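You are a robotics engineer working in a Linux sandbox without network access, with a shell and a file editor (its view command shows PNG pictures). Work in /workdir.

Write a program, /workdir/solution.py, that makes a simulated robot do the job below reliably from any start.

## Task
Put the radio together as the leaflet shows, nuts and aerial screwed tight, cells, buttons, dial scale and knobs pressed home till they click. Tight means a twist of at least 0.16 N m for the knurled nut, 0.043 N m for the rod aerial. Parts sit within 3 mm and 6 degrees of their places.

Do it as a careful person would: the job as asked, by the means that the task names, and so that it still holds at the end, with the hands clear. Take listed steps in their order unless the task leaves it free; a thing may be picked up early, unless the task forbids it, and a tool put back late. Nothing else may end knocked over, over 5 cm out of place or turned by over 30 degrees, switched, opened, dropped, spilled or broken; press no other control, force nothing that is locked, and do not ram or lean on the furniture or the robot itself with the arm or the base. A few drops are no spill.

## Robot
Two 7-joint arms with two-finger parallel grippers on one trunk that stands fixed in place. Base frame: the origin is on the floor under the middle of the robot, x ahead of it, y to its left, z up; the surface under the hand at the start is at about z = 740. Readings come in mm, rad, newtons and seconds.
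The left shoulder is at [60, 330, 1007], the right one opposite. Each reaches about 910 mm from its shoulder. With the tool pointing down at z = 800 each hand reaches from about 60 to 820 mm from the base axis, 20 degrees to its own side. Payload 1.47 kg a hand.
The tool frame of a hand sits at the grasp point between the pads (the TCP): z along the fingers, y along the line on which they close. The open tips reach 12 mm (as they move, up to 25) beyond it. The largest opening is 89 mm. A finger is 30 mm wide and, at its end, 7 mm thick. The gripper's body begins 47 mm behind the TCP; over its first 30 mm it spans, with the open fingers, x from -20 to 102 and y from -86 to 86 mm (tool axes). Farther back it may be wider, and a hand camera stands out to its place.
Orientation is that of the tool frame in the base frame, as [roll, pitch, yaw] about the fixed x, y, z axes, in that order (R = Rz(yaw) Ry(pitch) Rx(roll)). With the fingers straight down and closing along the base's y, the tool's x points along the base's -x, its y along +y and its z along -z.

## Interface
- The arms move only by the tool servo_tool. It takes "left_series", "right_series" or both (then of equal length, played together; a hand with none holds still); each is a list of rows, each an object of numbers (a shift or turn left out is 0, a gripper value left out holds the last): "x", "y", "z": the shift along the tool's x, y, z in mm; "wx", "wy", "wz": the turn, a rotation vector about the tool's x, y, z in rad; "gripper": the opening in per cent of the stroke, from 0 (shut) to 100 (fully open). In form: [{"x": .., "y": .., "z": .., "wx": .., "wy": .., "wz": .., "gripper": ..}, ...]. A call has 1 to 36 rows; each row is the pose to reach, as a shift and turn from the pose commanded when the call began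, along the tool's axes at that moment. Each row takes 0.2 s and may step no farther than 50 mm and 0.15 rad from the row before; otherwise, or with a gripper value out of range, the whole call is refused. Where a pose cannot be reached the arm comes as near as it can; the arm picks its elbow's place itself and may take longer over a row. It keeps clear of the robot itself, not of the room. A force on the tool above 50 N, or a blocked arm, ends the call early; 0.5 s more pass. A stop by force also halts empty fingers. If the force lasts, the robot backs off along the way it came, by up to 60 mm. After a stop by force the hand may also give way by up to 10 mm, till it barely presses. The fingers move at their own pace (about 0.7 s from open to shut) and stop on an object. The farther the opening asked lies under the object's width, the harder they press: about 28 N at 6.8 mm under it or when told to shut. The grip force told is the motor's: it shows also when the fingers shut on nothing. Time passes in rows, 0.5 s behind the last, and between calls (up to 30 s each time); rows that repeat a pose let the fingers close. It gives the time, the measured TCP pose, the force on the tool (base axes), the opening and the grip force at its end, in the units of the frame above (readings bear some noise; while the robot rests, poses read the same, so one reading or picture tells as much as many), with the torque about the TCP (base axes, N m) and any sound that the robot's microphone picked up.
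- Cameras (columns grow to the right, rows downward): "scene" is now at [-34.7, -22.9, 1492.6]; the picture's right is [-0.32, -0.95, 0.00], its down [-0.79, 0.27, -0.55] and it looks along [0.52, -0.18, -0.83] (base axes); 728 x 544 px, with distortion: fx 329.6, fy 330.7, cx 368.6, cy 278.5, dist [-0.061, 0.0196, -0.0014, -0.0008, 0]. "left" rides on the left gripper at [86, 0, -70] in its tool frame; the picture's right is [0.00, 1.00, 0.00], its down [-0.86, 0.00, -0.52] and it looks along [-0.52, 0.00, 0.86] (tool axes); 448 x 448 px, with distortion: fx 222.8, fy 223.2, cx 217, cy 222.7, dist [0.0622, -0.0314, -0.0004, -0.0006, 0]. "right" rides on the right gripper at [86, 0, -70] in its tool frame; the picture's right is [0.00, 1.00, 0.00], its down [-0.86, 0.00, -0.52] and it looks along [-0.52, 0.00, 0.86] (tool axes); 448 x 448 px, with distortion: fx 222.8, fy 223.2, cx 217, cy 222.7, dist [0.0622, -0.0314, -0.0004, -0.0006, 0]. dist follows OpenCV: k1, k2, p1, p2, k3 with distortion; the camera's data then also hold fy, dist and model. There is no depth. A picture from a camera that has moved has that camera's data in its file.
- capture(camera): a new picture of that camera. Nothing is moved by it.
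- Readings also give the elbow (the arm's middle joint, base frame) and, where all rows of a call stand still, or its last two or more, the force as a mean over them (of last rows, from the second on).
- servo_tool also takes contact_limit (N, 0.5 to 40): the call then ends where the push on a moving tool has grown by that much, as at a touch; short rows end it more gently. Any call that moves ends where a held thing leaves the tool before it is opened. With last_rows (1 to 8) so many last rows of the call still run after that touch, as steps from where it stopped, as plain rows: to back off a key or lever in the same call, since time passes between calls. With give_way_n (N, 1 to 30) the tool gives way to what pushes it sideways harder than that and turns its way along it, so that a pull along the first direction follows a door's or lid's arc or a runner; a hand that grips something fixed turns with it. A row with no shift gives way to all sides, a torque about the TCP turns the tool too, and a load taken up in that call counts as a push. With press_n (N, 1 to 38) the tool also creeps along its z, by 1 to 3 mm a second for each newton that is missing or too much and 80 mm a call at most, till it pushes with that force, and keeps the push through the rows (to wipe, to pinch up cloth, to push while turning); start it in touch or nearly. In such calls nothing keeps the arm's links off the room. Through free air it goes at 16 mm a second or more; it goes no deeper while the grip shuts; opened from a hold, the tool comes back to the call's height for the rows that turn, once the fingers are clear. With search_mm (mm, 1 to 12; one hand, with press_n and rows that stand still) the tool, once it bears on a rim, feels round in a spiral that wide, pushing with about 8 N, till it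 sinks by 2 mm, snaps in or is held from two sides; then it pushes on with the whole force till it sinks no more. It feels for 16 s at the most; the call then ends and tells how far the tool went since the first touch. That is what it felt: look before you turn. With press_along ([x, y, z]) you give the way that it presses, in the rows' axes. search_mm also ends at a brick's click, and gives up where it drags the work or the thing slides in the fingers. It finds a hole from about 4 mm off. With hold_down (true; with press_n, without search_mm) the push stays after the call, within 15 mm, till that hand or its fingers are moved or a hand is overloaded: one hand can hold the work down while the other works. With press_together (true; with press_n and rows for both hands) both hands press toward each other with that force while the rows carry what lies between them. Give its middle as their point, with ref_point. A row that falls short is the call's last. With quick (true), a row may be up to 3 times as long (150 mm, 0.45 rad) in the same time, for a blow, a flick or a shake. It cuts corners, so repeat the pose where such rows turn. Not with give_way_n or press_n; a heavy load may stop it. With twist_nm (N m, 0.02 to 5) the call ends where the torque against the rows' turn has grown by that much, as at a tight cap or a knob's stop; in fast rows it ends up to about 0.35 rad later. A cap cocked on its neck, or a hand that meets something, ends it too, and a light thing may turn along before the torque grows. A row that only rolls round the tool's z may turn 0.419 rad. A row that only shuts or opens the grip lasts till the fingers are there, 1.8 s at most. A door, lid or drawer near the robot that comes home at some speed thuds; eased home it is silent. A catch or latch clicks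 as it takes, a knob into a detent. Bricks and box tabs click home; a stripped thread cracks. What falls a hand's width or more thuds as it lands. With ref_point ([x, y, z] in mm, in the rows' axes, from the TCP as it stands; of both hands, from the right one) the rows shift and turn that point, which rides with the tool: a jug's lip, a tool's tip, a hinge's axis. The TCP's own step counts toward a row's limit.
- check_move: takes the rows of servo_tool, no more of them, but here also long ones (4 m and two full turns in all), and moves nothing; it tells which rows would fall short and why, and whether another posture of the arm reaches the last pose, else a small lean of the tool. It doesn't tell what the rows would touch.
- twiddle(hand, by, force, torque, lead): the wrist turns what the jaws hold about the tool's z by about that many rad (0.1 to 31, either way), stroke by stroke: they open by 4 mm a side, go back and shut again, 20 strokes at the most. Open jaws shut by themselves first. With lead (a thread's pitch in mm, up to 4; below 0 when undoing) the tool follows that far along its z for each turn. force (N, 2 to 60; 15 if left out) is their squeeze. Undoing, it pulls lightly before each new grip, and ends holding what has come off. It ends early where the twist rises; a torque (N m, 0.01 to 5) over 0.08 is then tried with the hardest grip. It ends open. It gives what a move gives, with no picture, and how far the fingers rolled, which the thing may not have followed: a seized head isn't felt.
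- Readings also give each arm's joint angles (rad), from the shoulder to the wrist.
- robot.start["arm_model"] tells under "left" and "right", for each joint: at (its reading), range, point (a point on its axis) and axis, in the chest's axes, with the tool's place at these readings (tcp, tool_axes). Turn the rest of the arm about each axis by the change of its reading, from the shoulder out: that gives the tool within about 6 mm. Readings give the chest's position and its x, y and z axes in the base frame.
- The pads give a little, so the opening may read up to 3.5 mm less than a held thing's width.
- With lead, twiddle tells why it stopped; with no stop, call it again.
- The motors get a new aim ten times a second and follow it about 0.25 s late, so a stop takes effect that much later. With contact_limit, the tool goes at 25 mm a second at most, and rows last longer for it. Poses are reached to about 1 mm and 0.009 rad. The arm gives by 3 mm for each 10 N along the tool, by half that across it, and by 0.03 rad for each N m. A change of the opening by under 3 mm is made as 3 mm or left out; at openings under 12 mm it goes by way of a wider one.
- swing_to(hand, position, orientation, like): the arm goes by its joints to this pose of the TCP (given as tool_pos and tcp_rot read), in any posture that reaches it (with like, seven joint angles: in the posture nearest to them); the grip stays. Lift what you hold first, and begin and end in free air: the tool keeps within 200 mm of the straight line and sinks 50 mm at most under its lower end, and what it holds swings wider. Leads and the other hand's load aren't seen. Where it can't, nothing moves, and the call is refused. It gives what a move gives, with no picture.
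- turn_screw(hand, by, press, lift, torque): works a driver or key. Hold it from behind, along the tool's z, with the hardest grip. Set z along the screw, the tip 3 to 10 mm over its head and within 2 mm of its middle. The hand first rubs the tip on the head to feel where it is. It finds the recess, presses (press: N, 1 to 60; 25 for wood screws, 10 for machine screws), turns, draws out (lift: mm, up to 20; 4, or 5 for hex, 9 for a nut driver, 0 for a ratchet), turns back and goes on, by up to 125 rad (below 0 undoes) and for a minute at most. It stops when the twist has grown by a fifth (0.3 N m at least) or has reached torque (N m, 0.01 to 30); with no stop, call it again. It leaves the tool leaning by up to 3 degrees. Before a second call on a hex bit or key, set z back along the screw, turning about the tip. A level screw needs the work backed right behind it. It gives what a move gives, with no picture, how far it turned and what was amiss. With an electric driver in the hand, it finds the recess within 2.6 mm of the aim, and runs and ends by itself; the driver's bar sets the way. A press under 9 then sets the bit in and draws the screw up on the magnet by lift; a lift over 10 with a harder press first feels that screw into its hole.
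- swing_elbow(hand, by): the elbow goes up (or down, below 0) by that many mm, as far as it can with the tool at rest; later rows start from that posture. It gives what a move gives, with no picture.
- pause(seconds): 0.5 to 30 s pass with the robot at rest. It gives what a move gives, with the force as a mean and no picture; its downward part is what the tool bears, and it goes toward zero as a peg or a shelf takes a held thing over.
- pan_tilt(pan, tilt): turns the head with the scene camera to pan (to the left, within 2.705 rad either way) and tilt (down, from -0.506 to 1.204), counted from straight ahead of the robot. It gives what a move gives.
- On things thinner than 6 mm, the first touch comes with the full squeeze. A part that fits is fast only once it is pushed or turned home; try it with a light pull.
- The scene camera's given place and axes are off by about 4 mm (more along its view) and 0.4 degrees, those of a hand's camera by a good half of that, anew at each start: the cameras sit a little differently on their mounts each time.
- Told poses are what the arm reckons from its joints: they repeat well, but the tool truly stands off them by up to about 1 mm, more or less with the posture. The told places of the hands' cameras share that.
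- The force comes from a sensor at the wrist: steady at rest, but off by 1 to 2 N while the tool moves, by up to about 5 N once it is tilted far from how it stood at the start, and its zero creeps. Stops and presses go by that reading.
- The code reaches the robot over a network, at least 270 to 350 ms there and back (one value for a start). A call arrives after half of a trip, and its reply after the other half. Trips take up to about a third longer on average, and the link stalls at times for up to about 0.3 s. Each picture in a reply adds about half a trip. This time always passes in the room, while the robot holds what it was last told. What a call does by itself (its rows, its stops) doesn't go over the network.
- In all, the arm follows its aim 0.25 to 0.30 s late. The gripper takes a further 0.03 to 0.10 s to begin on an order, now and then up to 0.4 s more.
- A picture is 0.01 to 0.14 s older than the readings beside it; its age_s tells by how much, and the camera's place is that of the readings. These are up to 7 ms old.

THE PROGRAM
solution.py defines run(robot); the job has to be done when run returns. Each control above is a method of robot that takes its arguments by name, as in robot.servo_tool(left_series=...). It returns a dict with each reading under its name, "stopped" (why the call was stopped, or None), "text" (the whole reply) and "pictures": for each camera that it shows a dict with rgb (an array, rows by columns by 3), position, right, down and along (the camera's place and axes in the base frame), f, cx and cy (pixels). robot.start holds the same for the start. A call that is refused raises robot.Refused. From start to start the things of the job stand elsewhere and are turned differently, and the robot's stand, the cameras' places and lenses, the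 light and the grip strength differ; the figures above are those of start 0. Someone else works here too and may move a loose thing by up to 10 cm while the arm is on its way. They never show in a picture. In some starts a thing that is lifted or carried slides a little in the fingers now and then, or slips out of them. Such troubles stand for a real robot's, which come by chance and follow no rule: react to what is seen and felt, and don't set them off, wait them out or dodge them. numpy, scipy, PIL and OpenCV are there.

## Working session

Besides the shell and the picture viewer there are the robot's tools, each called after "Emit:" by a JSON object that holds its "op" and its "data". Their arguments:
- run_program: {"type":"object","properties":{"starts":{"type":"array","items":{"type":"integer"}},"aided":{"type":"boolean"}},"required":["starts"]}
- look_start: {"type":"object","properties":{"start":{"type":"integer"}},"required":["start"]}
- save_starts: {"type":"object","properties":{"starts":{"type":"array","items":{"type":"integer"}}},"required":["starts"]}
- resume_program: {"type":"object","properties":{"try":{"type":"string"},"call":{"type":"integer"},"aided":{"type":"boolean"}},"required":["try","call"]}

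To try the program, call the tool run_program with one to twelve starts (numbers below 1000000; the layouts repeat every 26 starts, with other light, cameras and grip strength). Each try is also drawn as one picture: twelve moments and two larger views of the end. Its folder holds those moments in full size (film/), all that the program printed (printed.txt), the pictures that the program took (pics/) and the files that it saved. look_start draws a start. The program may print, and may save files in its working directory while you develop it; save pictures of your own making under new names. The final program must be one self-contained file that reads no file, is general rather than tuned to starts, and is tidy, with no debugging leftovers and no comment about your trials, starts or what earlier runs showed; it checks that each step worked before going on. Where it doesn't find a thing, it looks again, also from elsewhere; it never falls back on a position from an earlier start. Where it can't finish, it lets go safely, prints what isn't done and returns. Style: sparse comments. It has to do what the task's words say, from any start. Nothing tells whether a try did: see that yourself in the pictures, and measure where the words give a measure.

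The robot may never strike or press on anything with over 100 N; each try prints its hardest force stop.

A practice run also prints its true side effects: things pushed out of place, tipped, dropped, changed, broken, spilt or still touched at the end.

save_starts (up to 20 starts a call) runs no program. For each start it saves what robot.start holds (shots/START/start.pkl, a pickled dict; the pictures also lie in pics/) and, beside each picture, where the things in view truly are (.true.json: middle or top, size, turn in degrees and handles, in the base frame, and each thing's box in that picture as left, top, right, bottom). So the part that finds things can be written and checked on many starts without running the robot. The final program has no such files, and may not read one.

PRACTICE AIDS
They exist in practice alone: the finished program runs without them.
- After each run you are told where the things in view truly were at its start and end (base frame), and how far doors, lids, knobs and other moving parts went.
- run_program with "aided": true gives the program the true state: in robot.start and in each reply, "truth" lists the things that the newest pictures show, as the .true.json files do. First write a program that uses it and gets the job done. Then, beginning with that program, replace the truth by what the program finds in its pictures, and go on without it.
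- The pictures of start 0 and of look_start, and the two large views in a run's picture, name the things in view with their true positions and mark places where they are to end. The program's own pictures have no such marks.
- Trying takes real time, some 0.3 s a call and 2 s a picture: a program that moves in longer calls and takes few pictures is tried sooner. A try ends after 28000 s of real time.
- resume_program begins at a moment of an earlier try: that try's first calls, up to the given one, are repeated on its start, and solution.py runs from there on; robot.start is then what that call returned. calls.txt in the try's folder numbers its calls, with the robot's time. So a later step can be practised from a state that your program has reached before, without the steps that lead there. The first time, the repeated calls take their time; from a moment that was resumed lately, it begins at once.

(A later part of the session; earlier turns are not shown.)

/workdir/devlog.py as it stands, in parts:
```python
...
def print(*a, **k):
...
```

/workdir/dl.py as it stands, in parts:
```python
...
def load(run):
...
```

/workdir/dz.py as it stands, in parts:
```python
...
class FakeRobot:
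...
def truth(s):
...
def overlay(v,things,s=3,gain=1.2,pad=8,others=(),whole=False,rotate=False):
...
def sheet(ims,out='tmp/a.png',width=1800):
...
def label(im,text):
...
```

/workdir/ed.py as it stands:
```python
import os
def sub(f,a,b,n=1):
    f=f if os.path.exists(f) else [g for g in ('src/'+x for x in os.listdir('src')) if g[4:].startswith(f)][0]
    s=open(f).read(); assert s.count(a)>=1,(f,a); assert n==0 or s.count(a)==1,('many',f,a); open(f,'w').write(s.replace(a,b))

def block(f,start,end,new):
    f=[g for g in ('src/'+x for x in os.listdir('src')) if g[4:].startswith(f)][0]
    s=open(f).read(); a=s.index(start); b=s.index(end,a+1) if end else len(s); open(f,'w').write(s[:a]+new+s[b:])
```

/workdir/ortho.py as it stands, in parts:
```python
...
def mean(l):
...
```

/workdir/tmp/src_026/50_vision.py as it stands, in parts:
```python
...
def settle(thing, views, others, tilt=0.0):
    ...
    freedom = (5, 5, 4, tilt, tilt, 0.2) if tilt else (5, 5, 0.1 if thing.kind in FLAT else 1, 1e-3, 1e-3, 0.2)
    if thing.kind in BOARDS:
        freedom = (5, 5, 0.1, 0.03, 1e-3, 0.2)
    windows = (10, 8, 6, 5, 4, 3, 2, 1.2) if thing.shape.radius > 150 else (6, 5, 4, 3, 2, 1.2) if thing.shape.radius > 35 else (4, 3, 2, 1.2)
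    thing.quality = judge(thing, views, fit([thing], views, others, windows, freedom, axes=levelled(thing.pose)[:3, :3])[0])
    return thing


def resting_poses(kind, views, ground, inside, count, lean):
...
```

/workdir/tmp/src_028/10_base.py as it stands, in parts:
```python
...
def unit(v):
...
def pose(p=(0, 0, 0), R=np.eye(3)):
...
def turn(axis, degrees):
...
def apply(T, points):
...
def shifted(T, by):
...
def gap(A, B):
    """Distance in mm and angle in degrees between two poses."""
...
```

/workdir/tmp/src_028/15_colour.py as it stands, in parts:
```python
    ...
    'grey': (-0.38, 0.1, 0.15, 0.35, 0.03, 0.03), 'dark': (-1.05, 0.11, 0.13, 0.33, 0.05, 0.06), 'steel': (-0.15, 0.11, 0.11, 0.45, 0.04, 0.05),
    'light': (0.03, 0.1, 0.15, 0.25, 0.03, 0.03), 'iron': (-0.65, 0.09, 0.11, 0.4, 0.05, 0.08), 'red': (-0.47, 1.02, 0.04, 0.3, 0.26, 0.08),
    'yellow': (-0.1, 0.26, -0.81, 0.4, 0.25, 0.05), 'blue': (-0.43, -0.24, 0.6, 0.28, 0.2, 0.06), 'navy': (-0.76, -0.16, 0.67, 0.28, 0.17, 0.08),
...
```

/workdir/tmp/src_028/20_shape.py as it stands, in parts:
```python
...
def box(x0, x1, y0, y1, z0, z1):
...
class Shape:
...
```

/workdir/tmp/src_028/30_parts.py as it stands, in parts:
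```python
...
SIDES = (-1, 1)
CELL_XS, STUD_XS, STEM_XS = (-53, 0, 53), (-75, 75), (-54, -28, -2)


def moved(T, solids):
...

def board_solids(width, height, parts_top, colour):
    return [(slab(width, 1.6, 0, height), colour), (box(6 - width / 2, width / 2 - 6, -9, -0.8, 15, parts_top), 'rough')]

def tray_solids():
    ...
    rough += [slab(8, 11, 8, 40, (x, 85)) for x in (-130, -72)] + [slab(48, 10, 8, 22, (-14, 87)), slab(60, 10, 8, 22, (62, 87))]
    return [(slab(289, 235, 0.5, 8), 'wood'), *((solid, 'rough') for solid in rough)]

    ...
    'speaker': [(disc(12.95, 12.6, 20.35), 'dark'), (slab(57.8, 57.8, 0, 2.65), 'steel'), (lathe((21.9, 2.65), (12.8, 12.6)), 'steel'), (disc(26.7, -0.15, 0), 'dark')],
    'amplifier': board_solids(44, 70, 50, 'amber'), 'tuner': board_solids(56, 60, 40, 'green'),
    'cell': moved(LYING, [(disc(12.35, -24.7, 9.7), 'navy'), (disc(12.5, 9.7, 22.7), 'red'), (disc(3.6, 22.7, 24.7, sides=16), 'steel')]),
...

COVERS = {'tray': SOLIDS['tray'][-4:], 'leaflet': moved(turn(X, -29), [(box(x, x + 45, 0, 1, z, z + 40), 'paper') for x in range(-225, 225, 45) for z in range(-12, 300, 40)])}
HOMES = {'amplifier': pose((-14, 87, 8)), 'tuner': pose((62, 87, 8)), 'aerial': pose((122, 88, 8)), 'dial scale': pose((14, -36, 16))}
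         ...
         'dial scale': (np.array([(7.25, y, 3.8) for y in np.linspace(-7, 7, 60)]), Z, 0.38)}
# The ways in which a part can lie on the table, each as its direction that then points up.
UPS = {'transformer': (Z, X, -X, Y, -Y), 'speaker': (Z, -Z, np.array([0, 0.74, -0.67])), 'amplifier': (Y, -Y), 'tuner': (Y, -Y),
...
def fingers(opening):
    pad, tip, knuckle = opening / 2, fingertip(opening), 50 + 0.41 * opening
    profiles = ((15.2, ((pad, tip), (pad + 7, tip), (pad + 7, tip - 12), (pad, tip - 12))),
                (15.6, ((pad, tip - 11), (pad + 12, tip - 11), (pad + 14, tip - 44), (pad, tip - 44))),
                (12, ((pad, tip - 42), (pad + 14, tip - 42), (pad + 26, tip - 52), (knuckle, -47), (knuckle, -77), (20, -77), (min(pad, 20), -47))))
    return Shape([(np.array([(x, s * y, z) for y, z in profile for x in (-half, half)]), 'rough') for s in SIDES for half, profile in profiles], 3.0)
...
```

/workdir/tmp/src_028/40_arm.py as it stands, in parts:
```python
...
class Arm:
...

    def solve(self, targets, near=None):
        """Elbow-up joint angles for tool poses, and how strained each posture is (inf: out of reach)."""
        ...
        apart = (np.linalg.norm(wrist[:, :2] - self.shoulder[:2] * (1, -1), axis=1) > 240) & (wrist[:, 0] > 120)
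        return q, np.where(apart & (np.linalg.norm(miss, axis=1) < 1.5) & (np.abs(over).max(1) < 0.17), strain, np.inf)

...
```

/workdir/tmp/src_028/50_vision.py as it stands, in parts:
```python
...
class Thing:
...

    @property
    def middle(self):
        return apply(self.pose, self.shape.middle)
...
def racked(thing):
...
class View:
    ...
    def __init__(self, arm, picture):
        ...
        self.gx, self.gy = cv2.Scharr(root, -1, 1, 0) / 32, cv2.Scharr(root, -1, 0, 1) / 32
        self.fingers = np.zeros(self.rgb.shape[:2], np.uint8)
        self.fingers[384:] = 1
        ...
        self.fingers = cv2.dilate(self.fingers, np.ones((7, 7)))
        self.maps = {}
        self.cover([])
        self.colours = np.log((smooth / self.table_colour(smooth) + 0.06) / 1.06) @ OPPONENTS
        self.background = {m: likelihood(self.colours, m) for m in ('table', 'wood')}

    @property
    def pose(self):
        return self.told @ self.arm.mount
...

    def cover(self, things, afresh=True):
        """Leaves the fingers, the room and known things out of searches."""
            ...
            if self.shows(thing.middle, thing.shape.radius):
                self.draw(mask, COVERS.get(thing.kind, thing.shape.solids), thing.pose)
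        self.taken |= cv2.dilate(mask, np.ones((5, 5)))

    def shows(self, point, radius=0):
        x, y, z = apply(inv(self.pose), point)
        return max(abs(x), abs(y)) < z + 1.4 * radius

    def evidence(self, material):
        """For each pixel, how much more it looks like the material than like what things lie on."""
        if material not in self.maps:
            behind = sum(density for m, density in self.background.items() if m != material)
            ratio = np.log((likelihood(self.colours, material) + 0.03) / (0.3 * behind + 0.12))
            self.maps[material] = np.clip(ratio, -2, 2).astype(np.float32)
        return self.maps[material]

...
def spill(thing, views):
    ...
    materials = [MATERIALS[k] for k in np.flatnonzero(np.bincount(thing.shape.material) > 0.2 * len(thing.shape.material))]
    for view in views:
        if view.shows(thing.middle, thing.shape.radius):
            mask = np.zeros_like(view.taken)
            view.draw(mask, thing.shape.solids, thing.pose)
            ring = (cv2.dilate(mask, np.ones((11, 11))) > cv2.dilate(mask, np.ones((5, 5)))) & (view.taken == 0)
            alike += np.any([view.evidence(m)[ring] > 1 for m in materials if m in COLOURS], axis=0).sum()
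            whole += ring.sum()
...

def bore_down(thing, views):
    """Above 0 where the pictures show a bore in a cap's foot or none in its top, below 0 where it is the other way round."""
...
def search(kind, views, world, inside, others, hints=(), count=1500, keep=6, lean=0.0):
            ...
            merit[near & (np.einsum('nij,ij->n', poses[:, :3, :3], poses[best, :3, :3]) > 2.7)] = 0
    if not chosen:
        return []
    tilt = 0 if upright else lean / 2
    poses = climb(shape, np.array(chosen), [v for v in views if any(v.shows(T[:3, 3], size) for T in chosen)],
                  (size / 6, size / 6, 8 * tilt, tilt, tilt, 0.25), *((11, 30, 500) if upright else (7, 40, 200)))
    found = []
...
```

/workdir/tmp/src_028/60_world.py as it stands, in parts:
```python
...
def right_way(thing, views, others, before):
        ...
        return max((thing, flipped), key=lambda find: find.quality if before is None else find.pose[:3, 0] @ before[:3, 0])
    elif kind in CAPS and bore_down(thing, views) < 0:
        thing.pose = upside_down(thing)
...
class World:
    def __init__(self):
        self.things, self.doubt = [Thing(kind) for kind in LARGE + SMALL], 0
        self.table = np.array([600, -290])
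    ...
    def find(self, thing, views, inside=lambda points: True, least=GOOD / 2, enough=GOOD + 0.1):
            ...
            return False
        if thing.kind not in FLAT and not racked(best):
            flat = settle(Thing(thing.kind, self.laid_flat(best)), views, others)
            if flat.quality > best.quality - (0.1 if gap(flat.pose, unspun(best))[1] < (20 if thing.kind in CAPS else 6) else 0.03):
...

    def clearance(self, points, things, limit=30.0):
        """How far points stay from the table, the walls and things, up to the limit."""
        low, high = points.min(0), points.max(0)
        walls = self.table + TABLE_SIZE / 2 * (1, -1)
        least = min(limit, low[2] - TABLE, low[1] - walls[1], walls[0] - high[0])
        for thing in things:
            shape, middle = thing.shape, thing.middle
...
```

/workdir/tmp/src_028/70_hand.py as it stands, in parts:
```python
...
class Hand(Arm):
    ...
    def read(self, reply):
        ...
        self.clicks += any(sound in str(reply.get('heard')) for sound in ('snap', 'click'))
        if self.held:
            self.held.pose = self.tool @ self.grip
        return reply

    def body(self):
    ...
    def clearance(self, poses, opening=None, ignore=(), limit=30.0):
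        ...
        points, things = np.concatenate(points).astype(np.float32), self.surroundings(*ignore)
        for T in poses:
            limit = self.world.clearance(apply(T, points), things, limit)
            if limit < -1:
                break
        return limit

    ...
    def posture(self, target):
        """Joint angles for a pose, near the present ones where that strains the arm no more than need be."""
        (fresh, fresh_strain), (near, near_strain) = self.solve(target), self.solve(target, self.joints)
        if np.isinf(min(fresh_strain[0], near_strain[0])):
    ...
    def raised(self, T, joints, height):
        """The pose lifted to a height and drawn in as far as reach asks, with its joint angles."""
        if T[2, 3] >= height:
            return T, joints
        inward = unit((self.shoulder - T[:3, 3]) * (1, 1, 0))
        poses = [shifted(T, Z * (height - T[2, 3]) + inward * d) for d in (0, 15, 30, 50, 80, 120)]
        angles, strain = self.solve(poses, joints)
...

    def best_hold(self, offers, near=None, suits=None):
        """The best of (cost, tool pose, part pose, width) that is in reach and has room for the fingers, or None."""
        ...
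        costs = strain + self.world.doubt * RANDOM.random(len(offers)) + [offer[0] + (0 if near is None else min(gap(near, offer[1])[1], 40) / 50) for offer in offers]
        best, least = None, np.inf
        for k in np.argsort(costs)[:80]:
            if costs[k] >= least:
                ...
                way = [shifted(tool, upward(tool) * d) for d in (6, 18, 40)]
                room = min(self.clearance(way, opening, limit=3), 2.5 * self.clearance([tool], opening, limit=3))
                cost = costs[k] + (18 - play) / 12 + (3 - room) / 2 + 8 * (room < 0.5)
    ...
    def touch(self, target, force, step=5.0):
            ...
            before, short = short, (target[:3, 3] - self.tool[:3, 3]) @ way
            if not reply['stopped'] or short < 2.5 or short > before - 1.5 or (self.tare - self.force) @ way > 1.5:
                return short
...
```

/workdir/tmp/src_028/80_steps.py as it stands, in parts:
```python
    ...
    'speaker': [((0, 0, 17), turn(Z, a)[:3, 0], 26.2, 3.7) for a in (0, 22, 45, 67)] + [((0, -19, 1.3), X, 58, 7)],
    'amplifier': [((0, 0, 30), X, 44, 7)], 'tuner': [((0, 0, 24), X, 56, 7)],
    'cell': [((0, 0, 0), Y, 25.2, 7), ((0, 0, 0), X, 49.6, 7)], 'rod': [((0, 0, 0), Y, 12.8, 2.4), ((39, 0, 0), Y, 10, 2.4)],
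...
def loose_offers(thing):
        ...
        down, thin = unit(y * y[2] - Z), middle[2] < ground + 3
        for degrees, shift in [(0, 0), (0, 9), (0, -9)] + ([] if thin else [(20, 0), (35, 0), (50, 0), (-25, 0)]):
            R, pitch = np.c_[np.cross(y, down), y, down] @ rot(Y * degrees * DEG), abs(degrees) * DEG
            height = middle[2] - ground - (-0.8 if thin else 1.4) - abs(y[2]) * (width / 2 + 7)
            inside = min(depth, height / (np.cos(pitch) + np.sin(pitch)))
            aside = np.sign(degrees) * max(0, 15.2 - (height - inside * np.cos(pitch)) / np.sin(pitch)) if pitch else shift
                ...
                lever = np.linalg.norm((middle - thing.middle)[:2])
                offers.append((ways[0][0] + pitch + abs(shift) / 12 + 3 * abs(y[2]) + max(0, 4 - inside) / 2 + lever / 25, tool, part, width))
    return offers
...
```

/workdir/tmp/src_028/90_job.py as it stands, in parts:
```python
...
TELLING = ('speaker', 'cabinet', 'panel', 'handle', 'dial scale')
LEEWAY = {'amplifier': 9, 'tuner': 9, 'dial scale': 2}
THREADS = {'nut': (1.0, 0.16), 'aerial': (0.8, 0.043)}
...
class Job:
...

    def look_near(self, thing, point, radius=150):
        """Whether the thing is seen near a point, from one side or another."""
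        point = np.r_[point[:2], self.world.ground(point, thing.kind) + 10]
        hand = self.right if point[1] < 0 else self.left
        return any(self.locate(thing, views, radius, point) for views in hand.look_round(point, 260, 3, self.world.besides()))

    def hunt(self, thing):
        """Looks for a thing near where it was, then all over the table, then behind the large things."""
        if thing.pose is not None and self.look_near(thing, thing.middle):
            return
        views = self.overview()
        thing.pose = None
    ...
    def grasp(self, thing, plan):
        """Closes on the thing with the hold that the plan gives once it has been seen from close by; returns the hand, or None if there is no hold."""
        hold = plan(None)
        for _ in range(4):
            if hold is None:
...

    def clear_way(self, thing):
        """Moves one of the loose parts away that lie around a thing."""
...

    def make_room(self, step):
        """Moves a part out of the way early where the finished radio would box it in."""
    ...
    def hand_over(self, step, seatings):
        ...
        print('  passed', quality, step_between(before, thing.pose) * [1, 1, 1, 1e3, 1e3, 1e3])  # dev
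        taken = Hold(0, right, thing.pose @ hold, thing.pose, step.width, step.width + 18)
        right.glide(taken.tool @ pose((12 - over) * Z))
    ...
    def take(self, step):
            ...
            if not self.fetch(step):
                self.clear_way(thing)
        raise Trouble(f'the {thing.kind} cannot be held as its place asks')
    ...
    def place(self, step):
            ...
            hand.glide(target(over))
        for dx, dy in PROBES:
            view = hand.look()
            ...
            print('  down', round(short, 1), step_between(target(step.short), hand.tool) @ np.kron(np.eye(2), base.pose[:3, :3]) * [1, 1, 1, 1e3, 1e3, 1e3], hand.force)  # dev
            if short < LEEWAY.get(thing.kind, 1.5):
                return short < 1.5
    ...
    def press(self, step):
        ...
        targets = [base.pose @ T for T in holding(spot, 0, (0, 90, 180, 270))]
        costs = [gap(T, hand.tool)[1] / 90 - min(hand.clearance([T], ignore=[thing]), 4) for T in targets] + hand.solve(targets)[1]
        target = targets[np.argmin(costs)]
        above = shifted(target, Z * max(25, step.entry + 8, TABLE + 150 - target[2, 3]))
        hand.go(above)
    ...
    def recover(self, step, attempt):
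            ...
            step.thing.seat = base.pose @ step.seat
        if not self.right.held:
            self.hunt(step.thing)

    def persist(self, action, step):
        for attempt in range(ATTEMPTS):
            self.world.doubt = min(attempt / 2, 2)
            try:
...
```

```bash
cd /workdir && cat > tmp/e.py <<'E'
from ed import *
# parts
sub('15',"'light': (0.03, 0.1, 0.15, 0.25, 0.03, 0.03)","'light': (-0.08, 0.1, 0.15, 0.36, 0.03, 0.03)")
sub('30',"return [(slab(289, 235, 0.5, 8), 'wood'), *((solid, 'rough') for solid in rough)]",
 "return [(slab(289, 235, 0.5, 8), 'wood'), *((solid, 'rough') for solid in (DIAL_REST, disc(2.5, 8, 16, (122, 88), 8), *rough))]")
sub('30',"CELL_XS, STUD_XS, STEM_XS = (-53, 0, 53), (-75, 75), (-54, -28, -2)\n","CELL_XS, STUD_XS, STEM_XS = (-53, 0, 53), (-75, 75), (-54, -28, -2)\nDIAL_REST = slab(44, 14, 8, 16, (14, -36))\n")
sub('30',"(box(6 - width / 2, width / 2 - 6, -9, -0.8, 15, parts_top), 'rough')]","(box(7 - width / 2, width / 2 - 7, -9.5, -0.8, 20, height - 20), 'rough')]")
sub('30',"def board_solids(width, height, parts_top, colour)","def board_solids(width, height, colour)")
sub('30',"board_solids(44, 70, 50, 'amber'), 'tuner': board_solids(56, 60, 40, 'green')","board_solids(44, 70, 'amber'), 'tuner': board_solids(56, 60, 'green')")
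sub('30',"[(box(x, x + 45, 0, 1, z, z + 40), 'paper') for x in range(-225, 225, 45) for z in range(-12, 300, 40)]","[(box(x, x + 43, 0, 1, z, z + 39), 'paper') for x in range(-215, 215, 43) for z in range(-2, 300, 39)]")
sub('30',"# The ways in which a part can lie","""# Components on a board's front that tell which way round it is: x, z and colour.
COMPONENTS = {'amplifier': ((0, 35, 'navy'), (-11, 46, 'navy'), (11, 24, 'copper')),
              'tuner': ((5.5, 35.5, 'navy'), (-5.5, 35.5, 'copper'), (-16.5, 24.5, 'copper'), (16.5, 35.5, 'dark'))}
# The ways in which a part can lie""")
sub('30',"50 + 0.41 * opening","58 + 0.32 * opening")
sub('30',"(pad + 26, tip - 52), (knuckle, -47), (knuckle, -77)","(pad + 28, tip - 48), (knuckle, tip - 59), (knuckle, -77)")
# arm
sub('40',"def solve(self, targets, near=None):","def solve(self, targets, near=None, slack=0.15):")
sub('40',"(np.abs(over).max(1) < 0.17)","(np.abs(over).max(1) < slack)")
# vision
block('50',"        self.maps = {}\n        self.cover([])","\n    @property","""        self.colours = np.log((smooth / self.table_colour(smooth) + 0.06) / 1.06) @ OPPONENTS
        self.glare, self.on_table = smooth.max(2) > 240, 0.3 * likelihood(self.colours, 'table') + 0.12
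        self.behind, self.maps = self.on_table, {}
        self.cover([])
""")
sub('50',"""                self.draw(mask, COVERS.get(thing.kind, thing.shape.solids), thing.pose)
        self.taken |= cv2.dilate(mask, np.ones((5, 5)))
""","""                self.draw(mask, COVERS.get(thing.kind, thing.shape.solids), thing.pose)
            if thing.kind == 'tray' and self.behind is self.on_table:
                wood, rest = (self.silhouette([solid], thing.pose, 11) for solid in thing.shape.solids[:2])
                self.behind, self.maps = self.on_table + wood * likelihood(self.colours, 'wood') / 3 + rest * likelihood(self.colours, 'dark'), {}
        self.taken |= cv2.dilate(mask, np.ones((5, 5)))
""")
sub('50',"    def cover(self, things, afresh=True):","""    def silhouette(self, solids, T, blur):
        mask = np.zeros(self.rgb.shape[:2], np.uint8)
        self.draw(mask, solids, T)
        return cv2.dilate(mask, np.ones((blur, blur)))

    def cover(self, things, afresh=True):""")
block('50',"        self.fingers = np.zeros(self.rgb.shape[:2], np.uint8)","        self.colours =","""        self.fingers = self.silhouette(fingers(self.opening).solids, self.tool, 7)
        self.fingers[381:] = 1
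""")
block('50',"        if material not in self.maps:","        return self.maps[material]","""        if material not in self.maps:
            ratio = np.log((likelihood(self.colours, material) + 0.03) / self.behind)
            self.maps = dict([*self.maps.items()][-7:] + [(material, np.clip(ratio, 2 * self.glare - 2, 2).astype(np.float32))])
""")
block('50',"            mask = np.zeros_like(view.taken)\n            view.draw(mask, thing.shape.solids","            alike +=","""            mask = view.silhouette(thing.shape.solids, thing.pose, 5)
            ring = (cv2.dilate(mask, np.ones((7, 7))) > mask) & (view.taken == 0)
""")
sub('50',"""    if not chosen:
        return []""","""    showing = [view for view in views if any(view.shows(T[:3, 3], size) for T in chosen)]
    if not showing:
        return []""")
sub('50',"""    poses = climb(shape, np.array(chosen), [v for v in views if any(v.shows(T[:3, 3], size) for T in chosen)],
                  (size / 6, size / 6, 8 * tilt, tilt, tilt, 0.25), *""","""    poses = climb(shape, np.array(chosen), showing, (size / 6, size / 6, 8 * tilt, tilt, tilt, 0.25), *""")
sub('50',"def bore_down(",'''def board_way(thing, views, before):
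    """The one of a bare board's four look-alike poses that has the components where they are seen, or else the one it had."""
    ends = np.eye(4), pose(Z * thing.shape.high[2]) @ turn(Y, 180)

    def votes(T):
        facing_views = [view for view in views if unit(view.pose[:3, 3] - thing.middle) @ T[:3, 1] < -0.3 and view.shows(thing.middle)]
        return sum(view.lookup(view.evidence(colour), view.project(apply(T, box(x - 1.5, x + 1.5, -10, -8, z - 1.5, z + 1.5))))[0].mean() - 0.3
                   for view in facing_views for x, z, colour in COMPONENTS[thing.kind]) - (0 if before is None else gap(T, before)[1] / 400)

    return max((thing.pose @ end @ S for end in ends for S in spins(Z, 2)), key=votes)


def bore_down(''')
# world
sub('60',"    elif kind in CAPS and bore_down","""    elif kind in BOARDS and not racked(thing):
        thing.pose = board_way(thing, views, before)
    elif kind in CAPS and bore_down""")
sub('60',"""        if thing.kind not in FLAT and not racked(best):
            flat =""","""        if thing.kind in BOARDS:
            best = right_way(best, views, others, thing.pose)
        if thing.kind not in FLAT and not racked(best):
            flat =""")
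sub('60',"self.things, self.doubt = [Thing(kind) for kind in LARGE + SMALL], 0","self.things, self.doubt, self.failures = [Thing(kind) for kind in LARGE + SMALL], 0, []")
sub('60',"""    def clearance(self, points, things, limit=30.0):""","""    def distances(self, points, things):
        \"\"\"How far each point is from the table, the walls and things.\"\"\"
        walls = (self.table - points[:, :2]) * (1, -1) + TABLE_SIZE / 2
        return np.min([points[:, 2] - TABLE, *walls.T, *(thing.shape.distance(apply(inv(thing.pose), points)) for thing in things)], axis=0)

    def clearance(self, points, things, limit=30.0):""")
sub('60',"""        walls = self.table + TABLE_SIZE / 2 * (1, -1)
        least = min(limit, low[2] - TABLE, low[1] - walls[1], walls[0] - high[0])
""","""        least = min(limit, *self.distances(np.array([low, high]), []))
""")
# hand
sub('70',"        if self.held:\n            self.held.pose = self.tool @ self.grip\n        return reply\n","""        self.leant = 'leant on' in reply['text']
        if self.held:
            self.held.pose = self.tool @ self.grip
        return reply

    def solve(self, targets, near=None, slack=0.15):
        \"\"\"As for an arm, without the postures in which the wrist or the forearm would meet something.\"\"\"
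        angles, strain = super().solve(targets, near, slack)
        _, axes, points = self.forward(angles)
        low = np.flatnonzero(np.isfinite(strain) & (points[:, 5, 2] < TABLE + 270))
        for back, aside in ((0, -20), (0, 20), (80, 0), (160, 0)) if len(low) else ():
            room = self.world.distances(points[low, 5] - axes[low, 4] * back + axes[low, 5] * aside, self.world.besides(self.held))
            strain[low[room < 70 - 60 * slack]] = np.inf
        return angles, strain
""")
sub('70',"self.solve(target), self.solve(target, self.joints)","self.solve(target, None, 0.28), self.solve(target, self.joints, 0.28)")
sub('70',"""        inward = unit((self.shoulder - T[:3, 3]) * (1, 1, 0))
""","""        inward = (self.shoulder - T[:3, 3]) * (1, 1, 0)
        inward = unit(inward) * np.sign(np.linalg.norm(inward) - 450)
""")
sub('70',"lifted to a height and drawn in as far as reach asks","lifted to a height and moved in or out as far as reach asks")
block('70',"    def best_hold(","        best, least = None",'''    def best_hold(self, offers, near=None, suits=None, ignore=()):
        """The best of (cost, tool pose, part pose, width) that is in reach, has room for the fingers and has not failed twice, or None."""
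        if not offers:
            return None
        angles, strain = self.solve([offer[1] for offer in offers])
        costs = strain + [cost + (self.world.doubt * RANDOM.random() if near is None else min(sum(gap(near, tool)), 40) / 16) for cost, tool, _, _ in offers]
        failed = np.array([sum(np.less(gap(offer[1], T), (8, 18)).all() for T in self.world.failures) for offer in offers])
        costs += np.where(failed < 2, 2.0 * failed, np.inf)
''')
sub('70',"np.argsort(costs)[:80]","np.argsort(costs)[:200]")
sub('70',"                room = min(self.clearance(way, opening, limit=3), 2.5 * self.clearance([tool], opening, limit=3))",
"                room = self.clearance(way, opening, ignore, 2.5 * self.clearance([tool], opening, ignore, 1.2))")
sub('70',"""        for T in poses:
            limit = self.world.clearance(apply(T, points), things, limit)
            if limit < -1:
                break
""","""        for T in poses:
            if limit > -2:
                limit = self.world.clearance(apply(T, points), things, limit)
""")
sub('70',"            if not reply['stopped'] or short < 2.5","            if self.leant:\n                return np.inf\n            if not reply['stopped'] or short < 2.5")
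# steps
sub('80',"'amplifier': [((0, 0, 30), X, 44, 7)], 'tuner': [((0, 0, 24), X, 56, 7)],",
"""'amplifier': [((0, 0, z), X, 44, 7) for z in (14, 30, 52)] + [((0, 0, 35), Z, 70, 7)],
    'tuner': [((0, 0, z), X, 56, 7) for z in (12, 24, 44)] + [((0, 0, 30), Z, 60, 7)],""")
sub('80',"        for degrees, shift in [(0, 0), (0, 9), (0, -9)] + ([] if thin else [(20, 0), (35, 0), (50, 0), (-25, 0)]):",
"        for (degrees, shift), reach in itertools.product([(0, 0), (0, 9), (0, -9)] + ([] if thin else [(20, 0), (35, 0), (50, 0), (-25, 0)]), {depth, 2.4}):")
sub('80',"inside = min(depth, height","inside = min(reach, height")
sub('80',"(-0.8 if thin else 1.4)","(-1.3 if thin else 1.4)")
sub('80',"max(0, 4 - inside) / 2 + lever","max(0, 4 - inside) / 2 + (depth - reach) / 10 + lever")
# job
sub('90',"LEEWAY = {'amplifier': 9,","LEEWAY = {'speaker': 6, 'amplifier': 9,")
sub('90',"        for dx, dy in PROBES:","        for count, (dx, dy) in enumerate(PROBES):")
sub('90',"if short < LEEWAY.get(thing.kind, 1.5):","if short < max(LEEWAY.get(thing.kind, 1.5), 0.35 * count):")
block('90',"        hold = plan(None)\n        for _ in range(4):","    def clear_way(",'''        hold, still = plan(None), False
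        for _ in range(5):
            if hold is None:
                return None
            hand, tool, before = hold.hand, hold.tool, thing.middle
            hand.open_to(max(hold.opening, 30))
            views, over = self.look_over(hand, thing, tool, upward(tool))
            if not self.locate(thing, views) and not still:
                if not self.locate(thing, views[-1:], 120):
                    self.hunt(thing)
                hold, still = plan(None), np.linalg.norm(thing.middle - before) < 5
                continue
            hold, still = plan(tool), False
            if hold and hold.hand is hand and max(gap(hold.tool, tool)) < 25:
                break
        else:
            raise Trouble(f'the {thing.kind} does not stay in sight')
        above = shifted(hold.tool, upward(hold.tool) * (over - 12))
        hand.glide(above, opening=hold.opening)
        try:
            if hand.leant or hand.touch(hold.tool, 5) > 2.5 + 1.5 * self.world.doubt ** 2:
                raise Trouble(f'the {hand.side} hand met something over the {thing.kind}')
            hand.close_on(thing, hold)
        except Trouble:
            self.world.failures.append(hold.tool)
            hand.open_to(hold.opening)
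            hand.glide(above)
            raise
        return hand

    def loose_hold(self, thing, near=None, ignore=()):
        offers = loose_offers(thing)
        return min(filter(None, (hand.best_hold(offers, near, None, ignore) for hand in self.hands)), key=lambda hold: hold.cost, default=None)

    def fetch(self, step, ignore=()):
        """Carries a part that cannot be taken as it lies to a free spot where it can; returns whether a hand got at it."""
        thing = step.thing
        print('  fetch', thing.kind, len(ignore) * 'ANYHOW')  # dev
        hand = self.grasp(thing, lambda near: self.loose_hold(thing, near, ignore))
        if hand:
            hand.lift()
            self.set_down(hand)
        return bool(hand)

''')
block('90',"    def clear_way(","    def make_room(",'''    def dig_out(self, step):
        """For a part that offers no hold: looks closer, moves a neighbour away or feels for it among the tray's racks."""
        thing = step.thing
        *_, views = self.hand_at(thing.middle).look_round(thing.middle, 160 + thing.shape.radius, 3, [thing])
        if self.locate(thing, views) and self.fetch(step):
            return
        steps = [step for step in self.steps if step.thing in self.world.besides(thing) and not step.thing.mounted]
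        gaps = [step.thing.shape.distance(apply(inv(step.thing.pose) @ thing.pose, thing.shape.corners)).min() for step in steps]
        if not any(self.fetch(steps[k]) for k in np.argsort(gaps) if gaps[k] < 25 + 15 * self.world.doubt) and not self.fetch(step, [self.world.first('tray')]):
            raise Trouble(f'no hand can get at the {thing.kind}')

''')
sub('90',"self.clear_way(thing)","self.dig_out(step)")
sub('90',"""        hand = self.right if point[1] < 0 else self.left
        return any(self.locate(thing, views, radius, point) for views in hand.look_round""","""        return any(self.locate(thing, views, radius, point) for views in self.hand_at(point).look_round""")
sub('90',"    def look_near(","""    def hand_at(self, point):
        return self.right if point[1] < 0 else self.left

    def look_near(""")
sub('90',"        taken = Hold(0, right,","""        if thing.kind in BOARDS:
            thing.pose = board_way(thing, views, thing.pose)
            if gap(thing.pose, before)[1] > 90:
                left.grip = inv(left.tool) @ thing.pose
                right.rest()
                raise Trouble(f'the {thing.kind} is held at the wrong end')
        taken = Hold(0, right,""")
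sub('90',"for T in targets] + hand.solve(targets)[1]\n","for T in targets] + hand.solve(targets)[1]\n        costs += hand.solve([shifted(T, 80 * Z) for T in targets])[1]\n")
sub('90',"        if not self.right.held:\n            self.hunt(step.thing)","        if not self.right.held:\n            self.hunt(step.thing, attempt % 4 == 0)")
sub('90',"    def hunt(self, thing):","    def hunt(self, thing, afresh=False):")
sub('90',"        if thing.pose is not None and self.look_near(thing, thing.middle):\n            return\n        views = self.overview()","        if not afresh and thing.pose is not None and self.look_near(thing, thing.middle):\n            return\n        views = self.overview()")
sub('90',"    def persist(self, action, step):\n","    def persist(self, action, step):\n        self.world.failures.clear()\n")
sub('90',"        for view in views:\n            view.cover(world.besides())\n        world.discover(world.things[len(LARGE):]","        settle(world.first('leaflet'), views, marks)\n        for view in views:\n            view.cover(world.besides())\n        world.discover(world.things[len(LARGE):]")
E
python3 tmp/e.py 2>&1 || PYTHONPATH=. python3 tmp/e.py; cat > q.py <<'E'
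from dz import *
ims=[]
for run in ('028_start13','028_start19','028_start22'):
    start,log,pics=dl.load(run); job=Job(FakeRobot(start)); w=job.world; vs=[]; t0=time.time()
    for p in pics[:12]:
        a=getattr(job,p['side']); a.read(p['state']); v=View(a,p); v.n=p['n']; vs.append(v)
    job.overview=lambda:vs; job.survey(); L=w.first('leaflet'); print(time.time()-t0,L.pose[:3,3],[k for k in truth(int(run[9:])) if 'leafl' in k[0]],L.middle)
    for v in vs:
        if v.n in [x.n for x in sorted(vs,key=lambda v:-unit(L.middle-v.pose[:3,3])@v.pose[:3,2])[:4]]: ims.append(label(overlay(v,[L],1,whole=True),v.n))
sheet(ims)
import resource; print(resource.getrusage(0).ru_maxrss//1024)
E
python3 q.py
```

```text
Traceback (most recent call last):
  File "/workdir/q.py", line 7, in <module>
    job.overview=lambda:vs; job.survey(); L=w.first('leaflet'); print(time.time()-t0,L.pose[:3,3],[k for k in truth(int(run[9:])) if 'leafl' in k[0]],L.middle)
                            ~~~~~~~~~~^^
  File "src/90_job.py", line 36, in survey
    world.measure_table(views)
    ~~~~~~~~~~~~~~~~~~~^^^^^^^
  File "src/60_world.py", line 70, in measure_table
    points = np.concatenate([view.table_points(np.argwhere((view.background['table'] > 15) & (view.fingers == 0))[::3, ::-1]) for view in views])
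                                                            ^^^^^^^^^^^^^^^
AttributeError: 'View' object has no attribute 'background'
```

View /workdir/tmp/a.png

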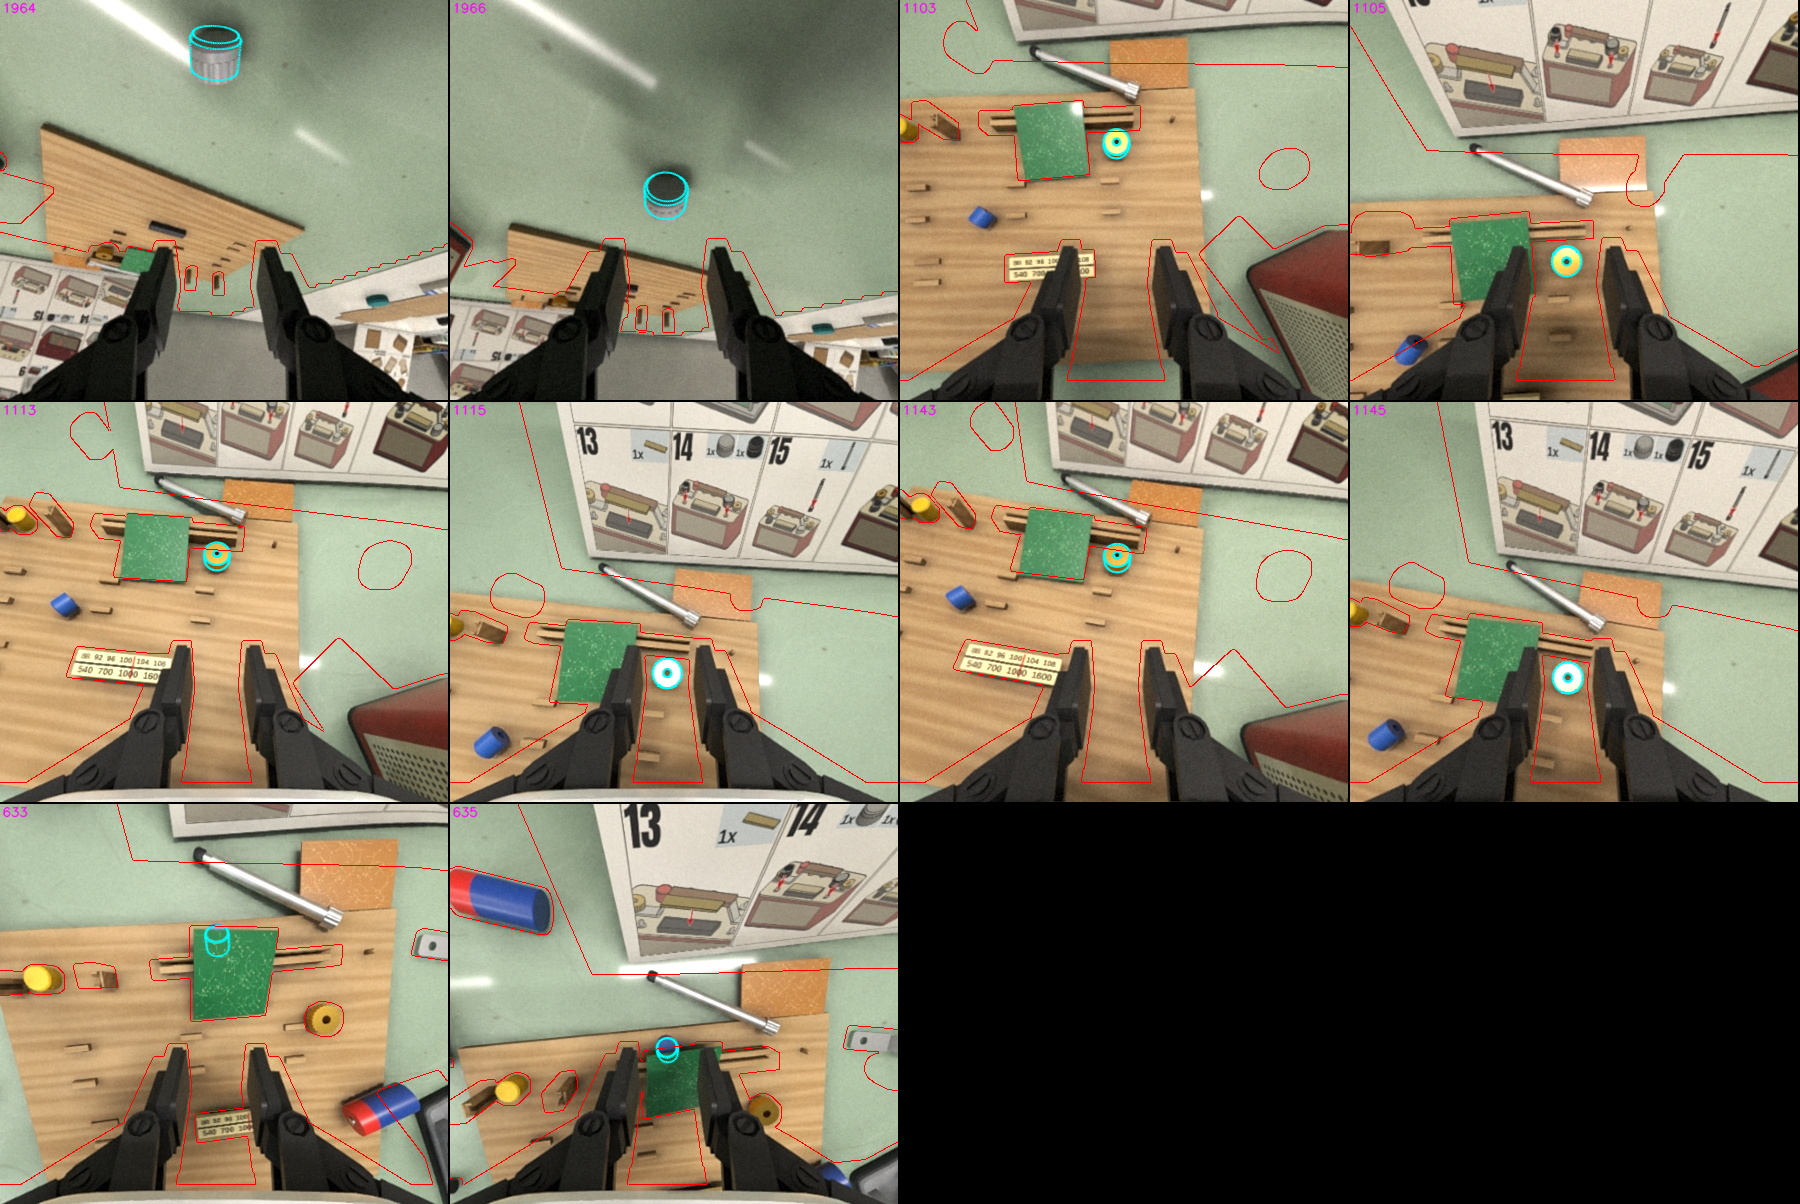

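```bash
cd /workdir && ls && wc -l src/*.py && grep -n "background" src/*.py
```

```text
an.py
ba.py
build.py
cam.py
devlog.py
dl.py
dv.py
dz.py
e1.py
e2.py
e3.py
e4.py
e5.py
e6.py
e7.py
e8.py
ed.py
f1.py
f2.py
f3.py
ins.py
lf.py
loc.py
low.py
mf.py
mkdrop.py
mont.py
ortho.py
ov.py
pics
q.py
runs
shots
show.sh
solution.py
sq.sh
src
start0
t1.py
t10.py
t2.py
t3.py
t4.py
t5.py
t6.py
t7.py
t8.py
t9.py
tab.py
tmp
xlib.py
    71 src/10_base.py
    15 src/15_colour.py
   110 src/20_shape.py
   138 src/30_parts.py
   120 src/40_arm.py
   388 src/50_vision.py
   165 src/60_world.py
   234 src/70_hand.py
   120 src/80_steps.py
   593 src/90_job.py
  1954 total
src/60_world.py:70:        points = np.concatenate([view.table_points(np.argwhere((view.background['table'] > 15) & (view.fingers == 0))[::3, ::-1]) for view in views])
```

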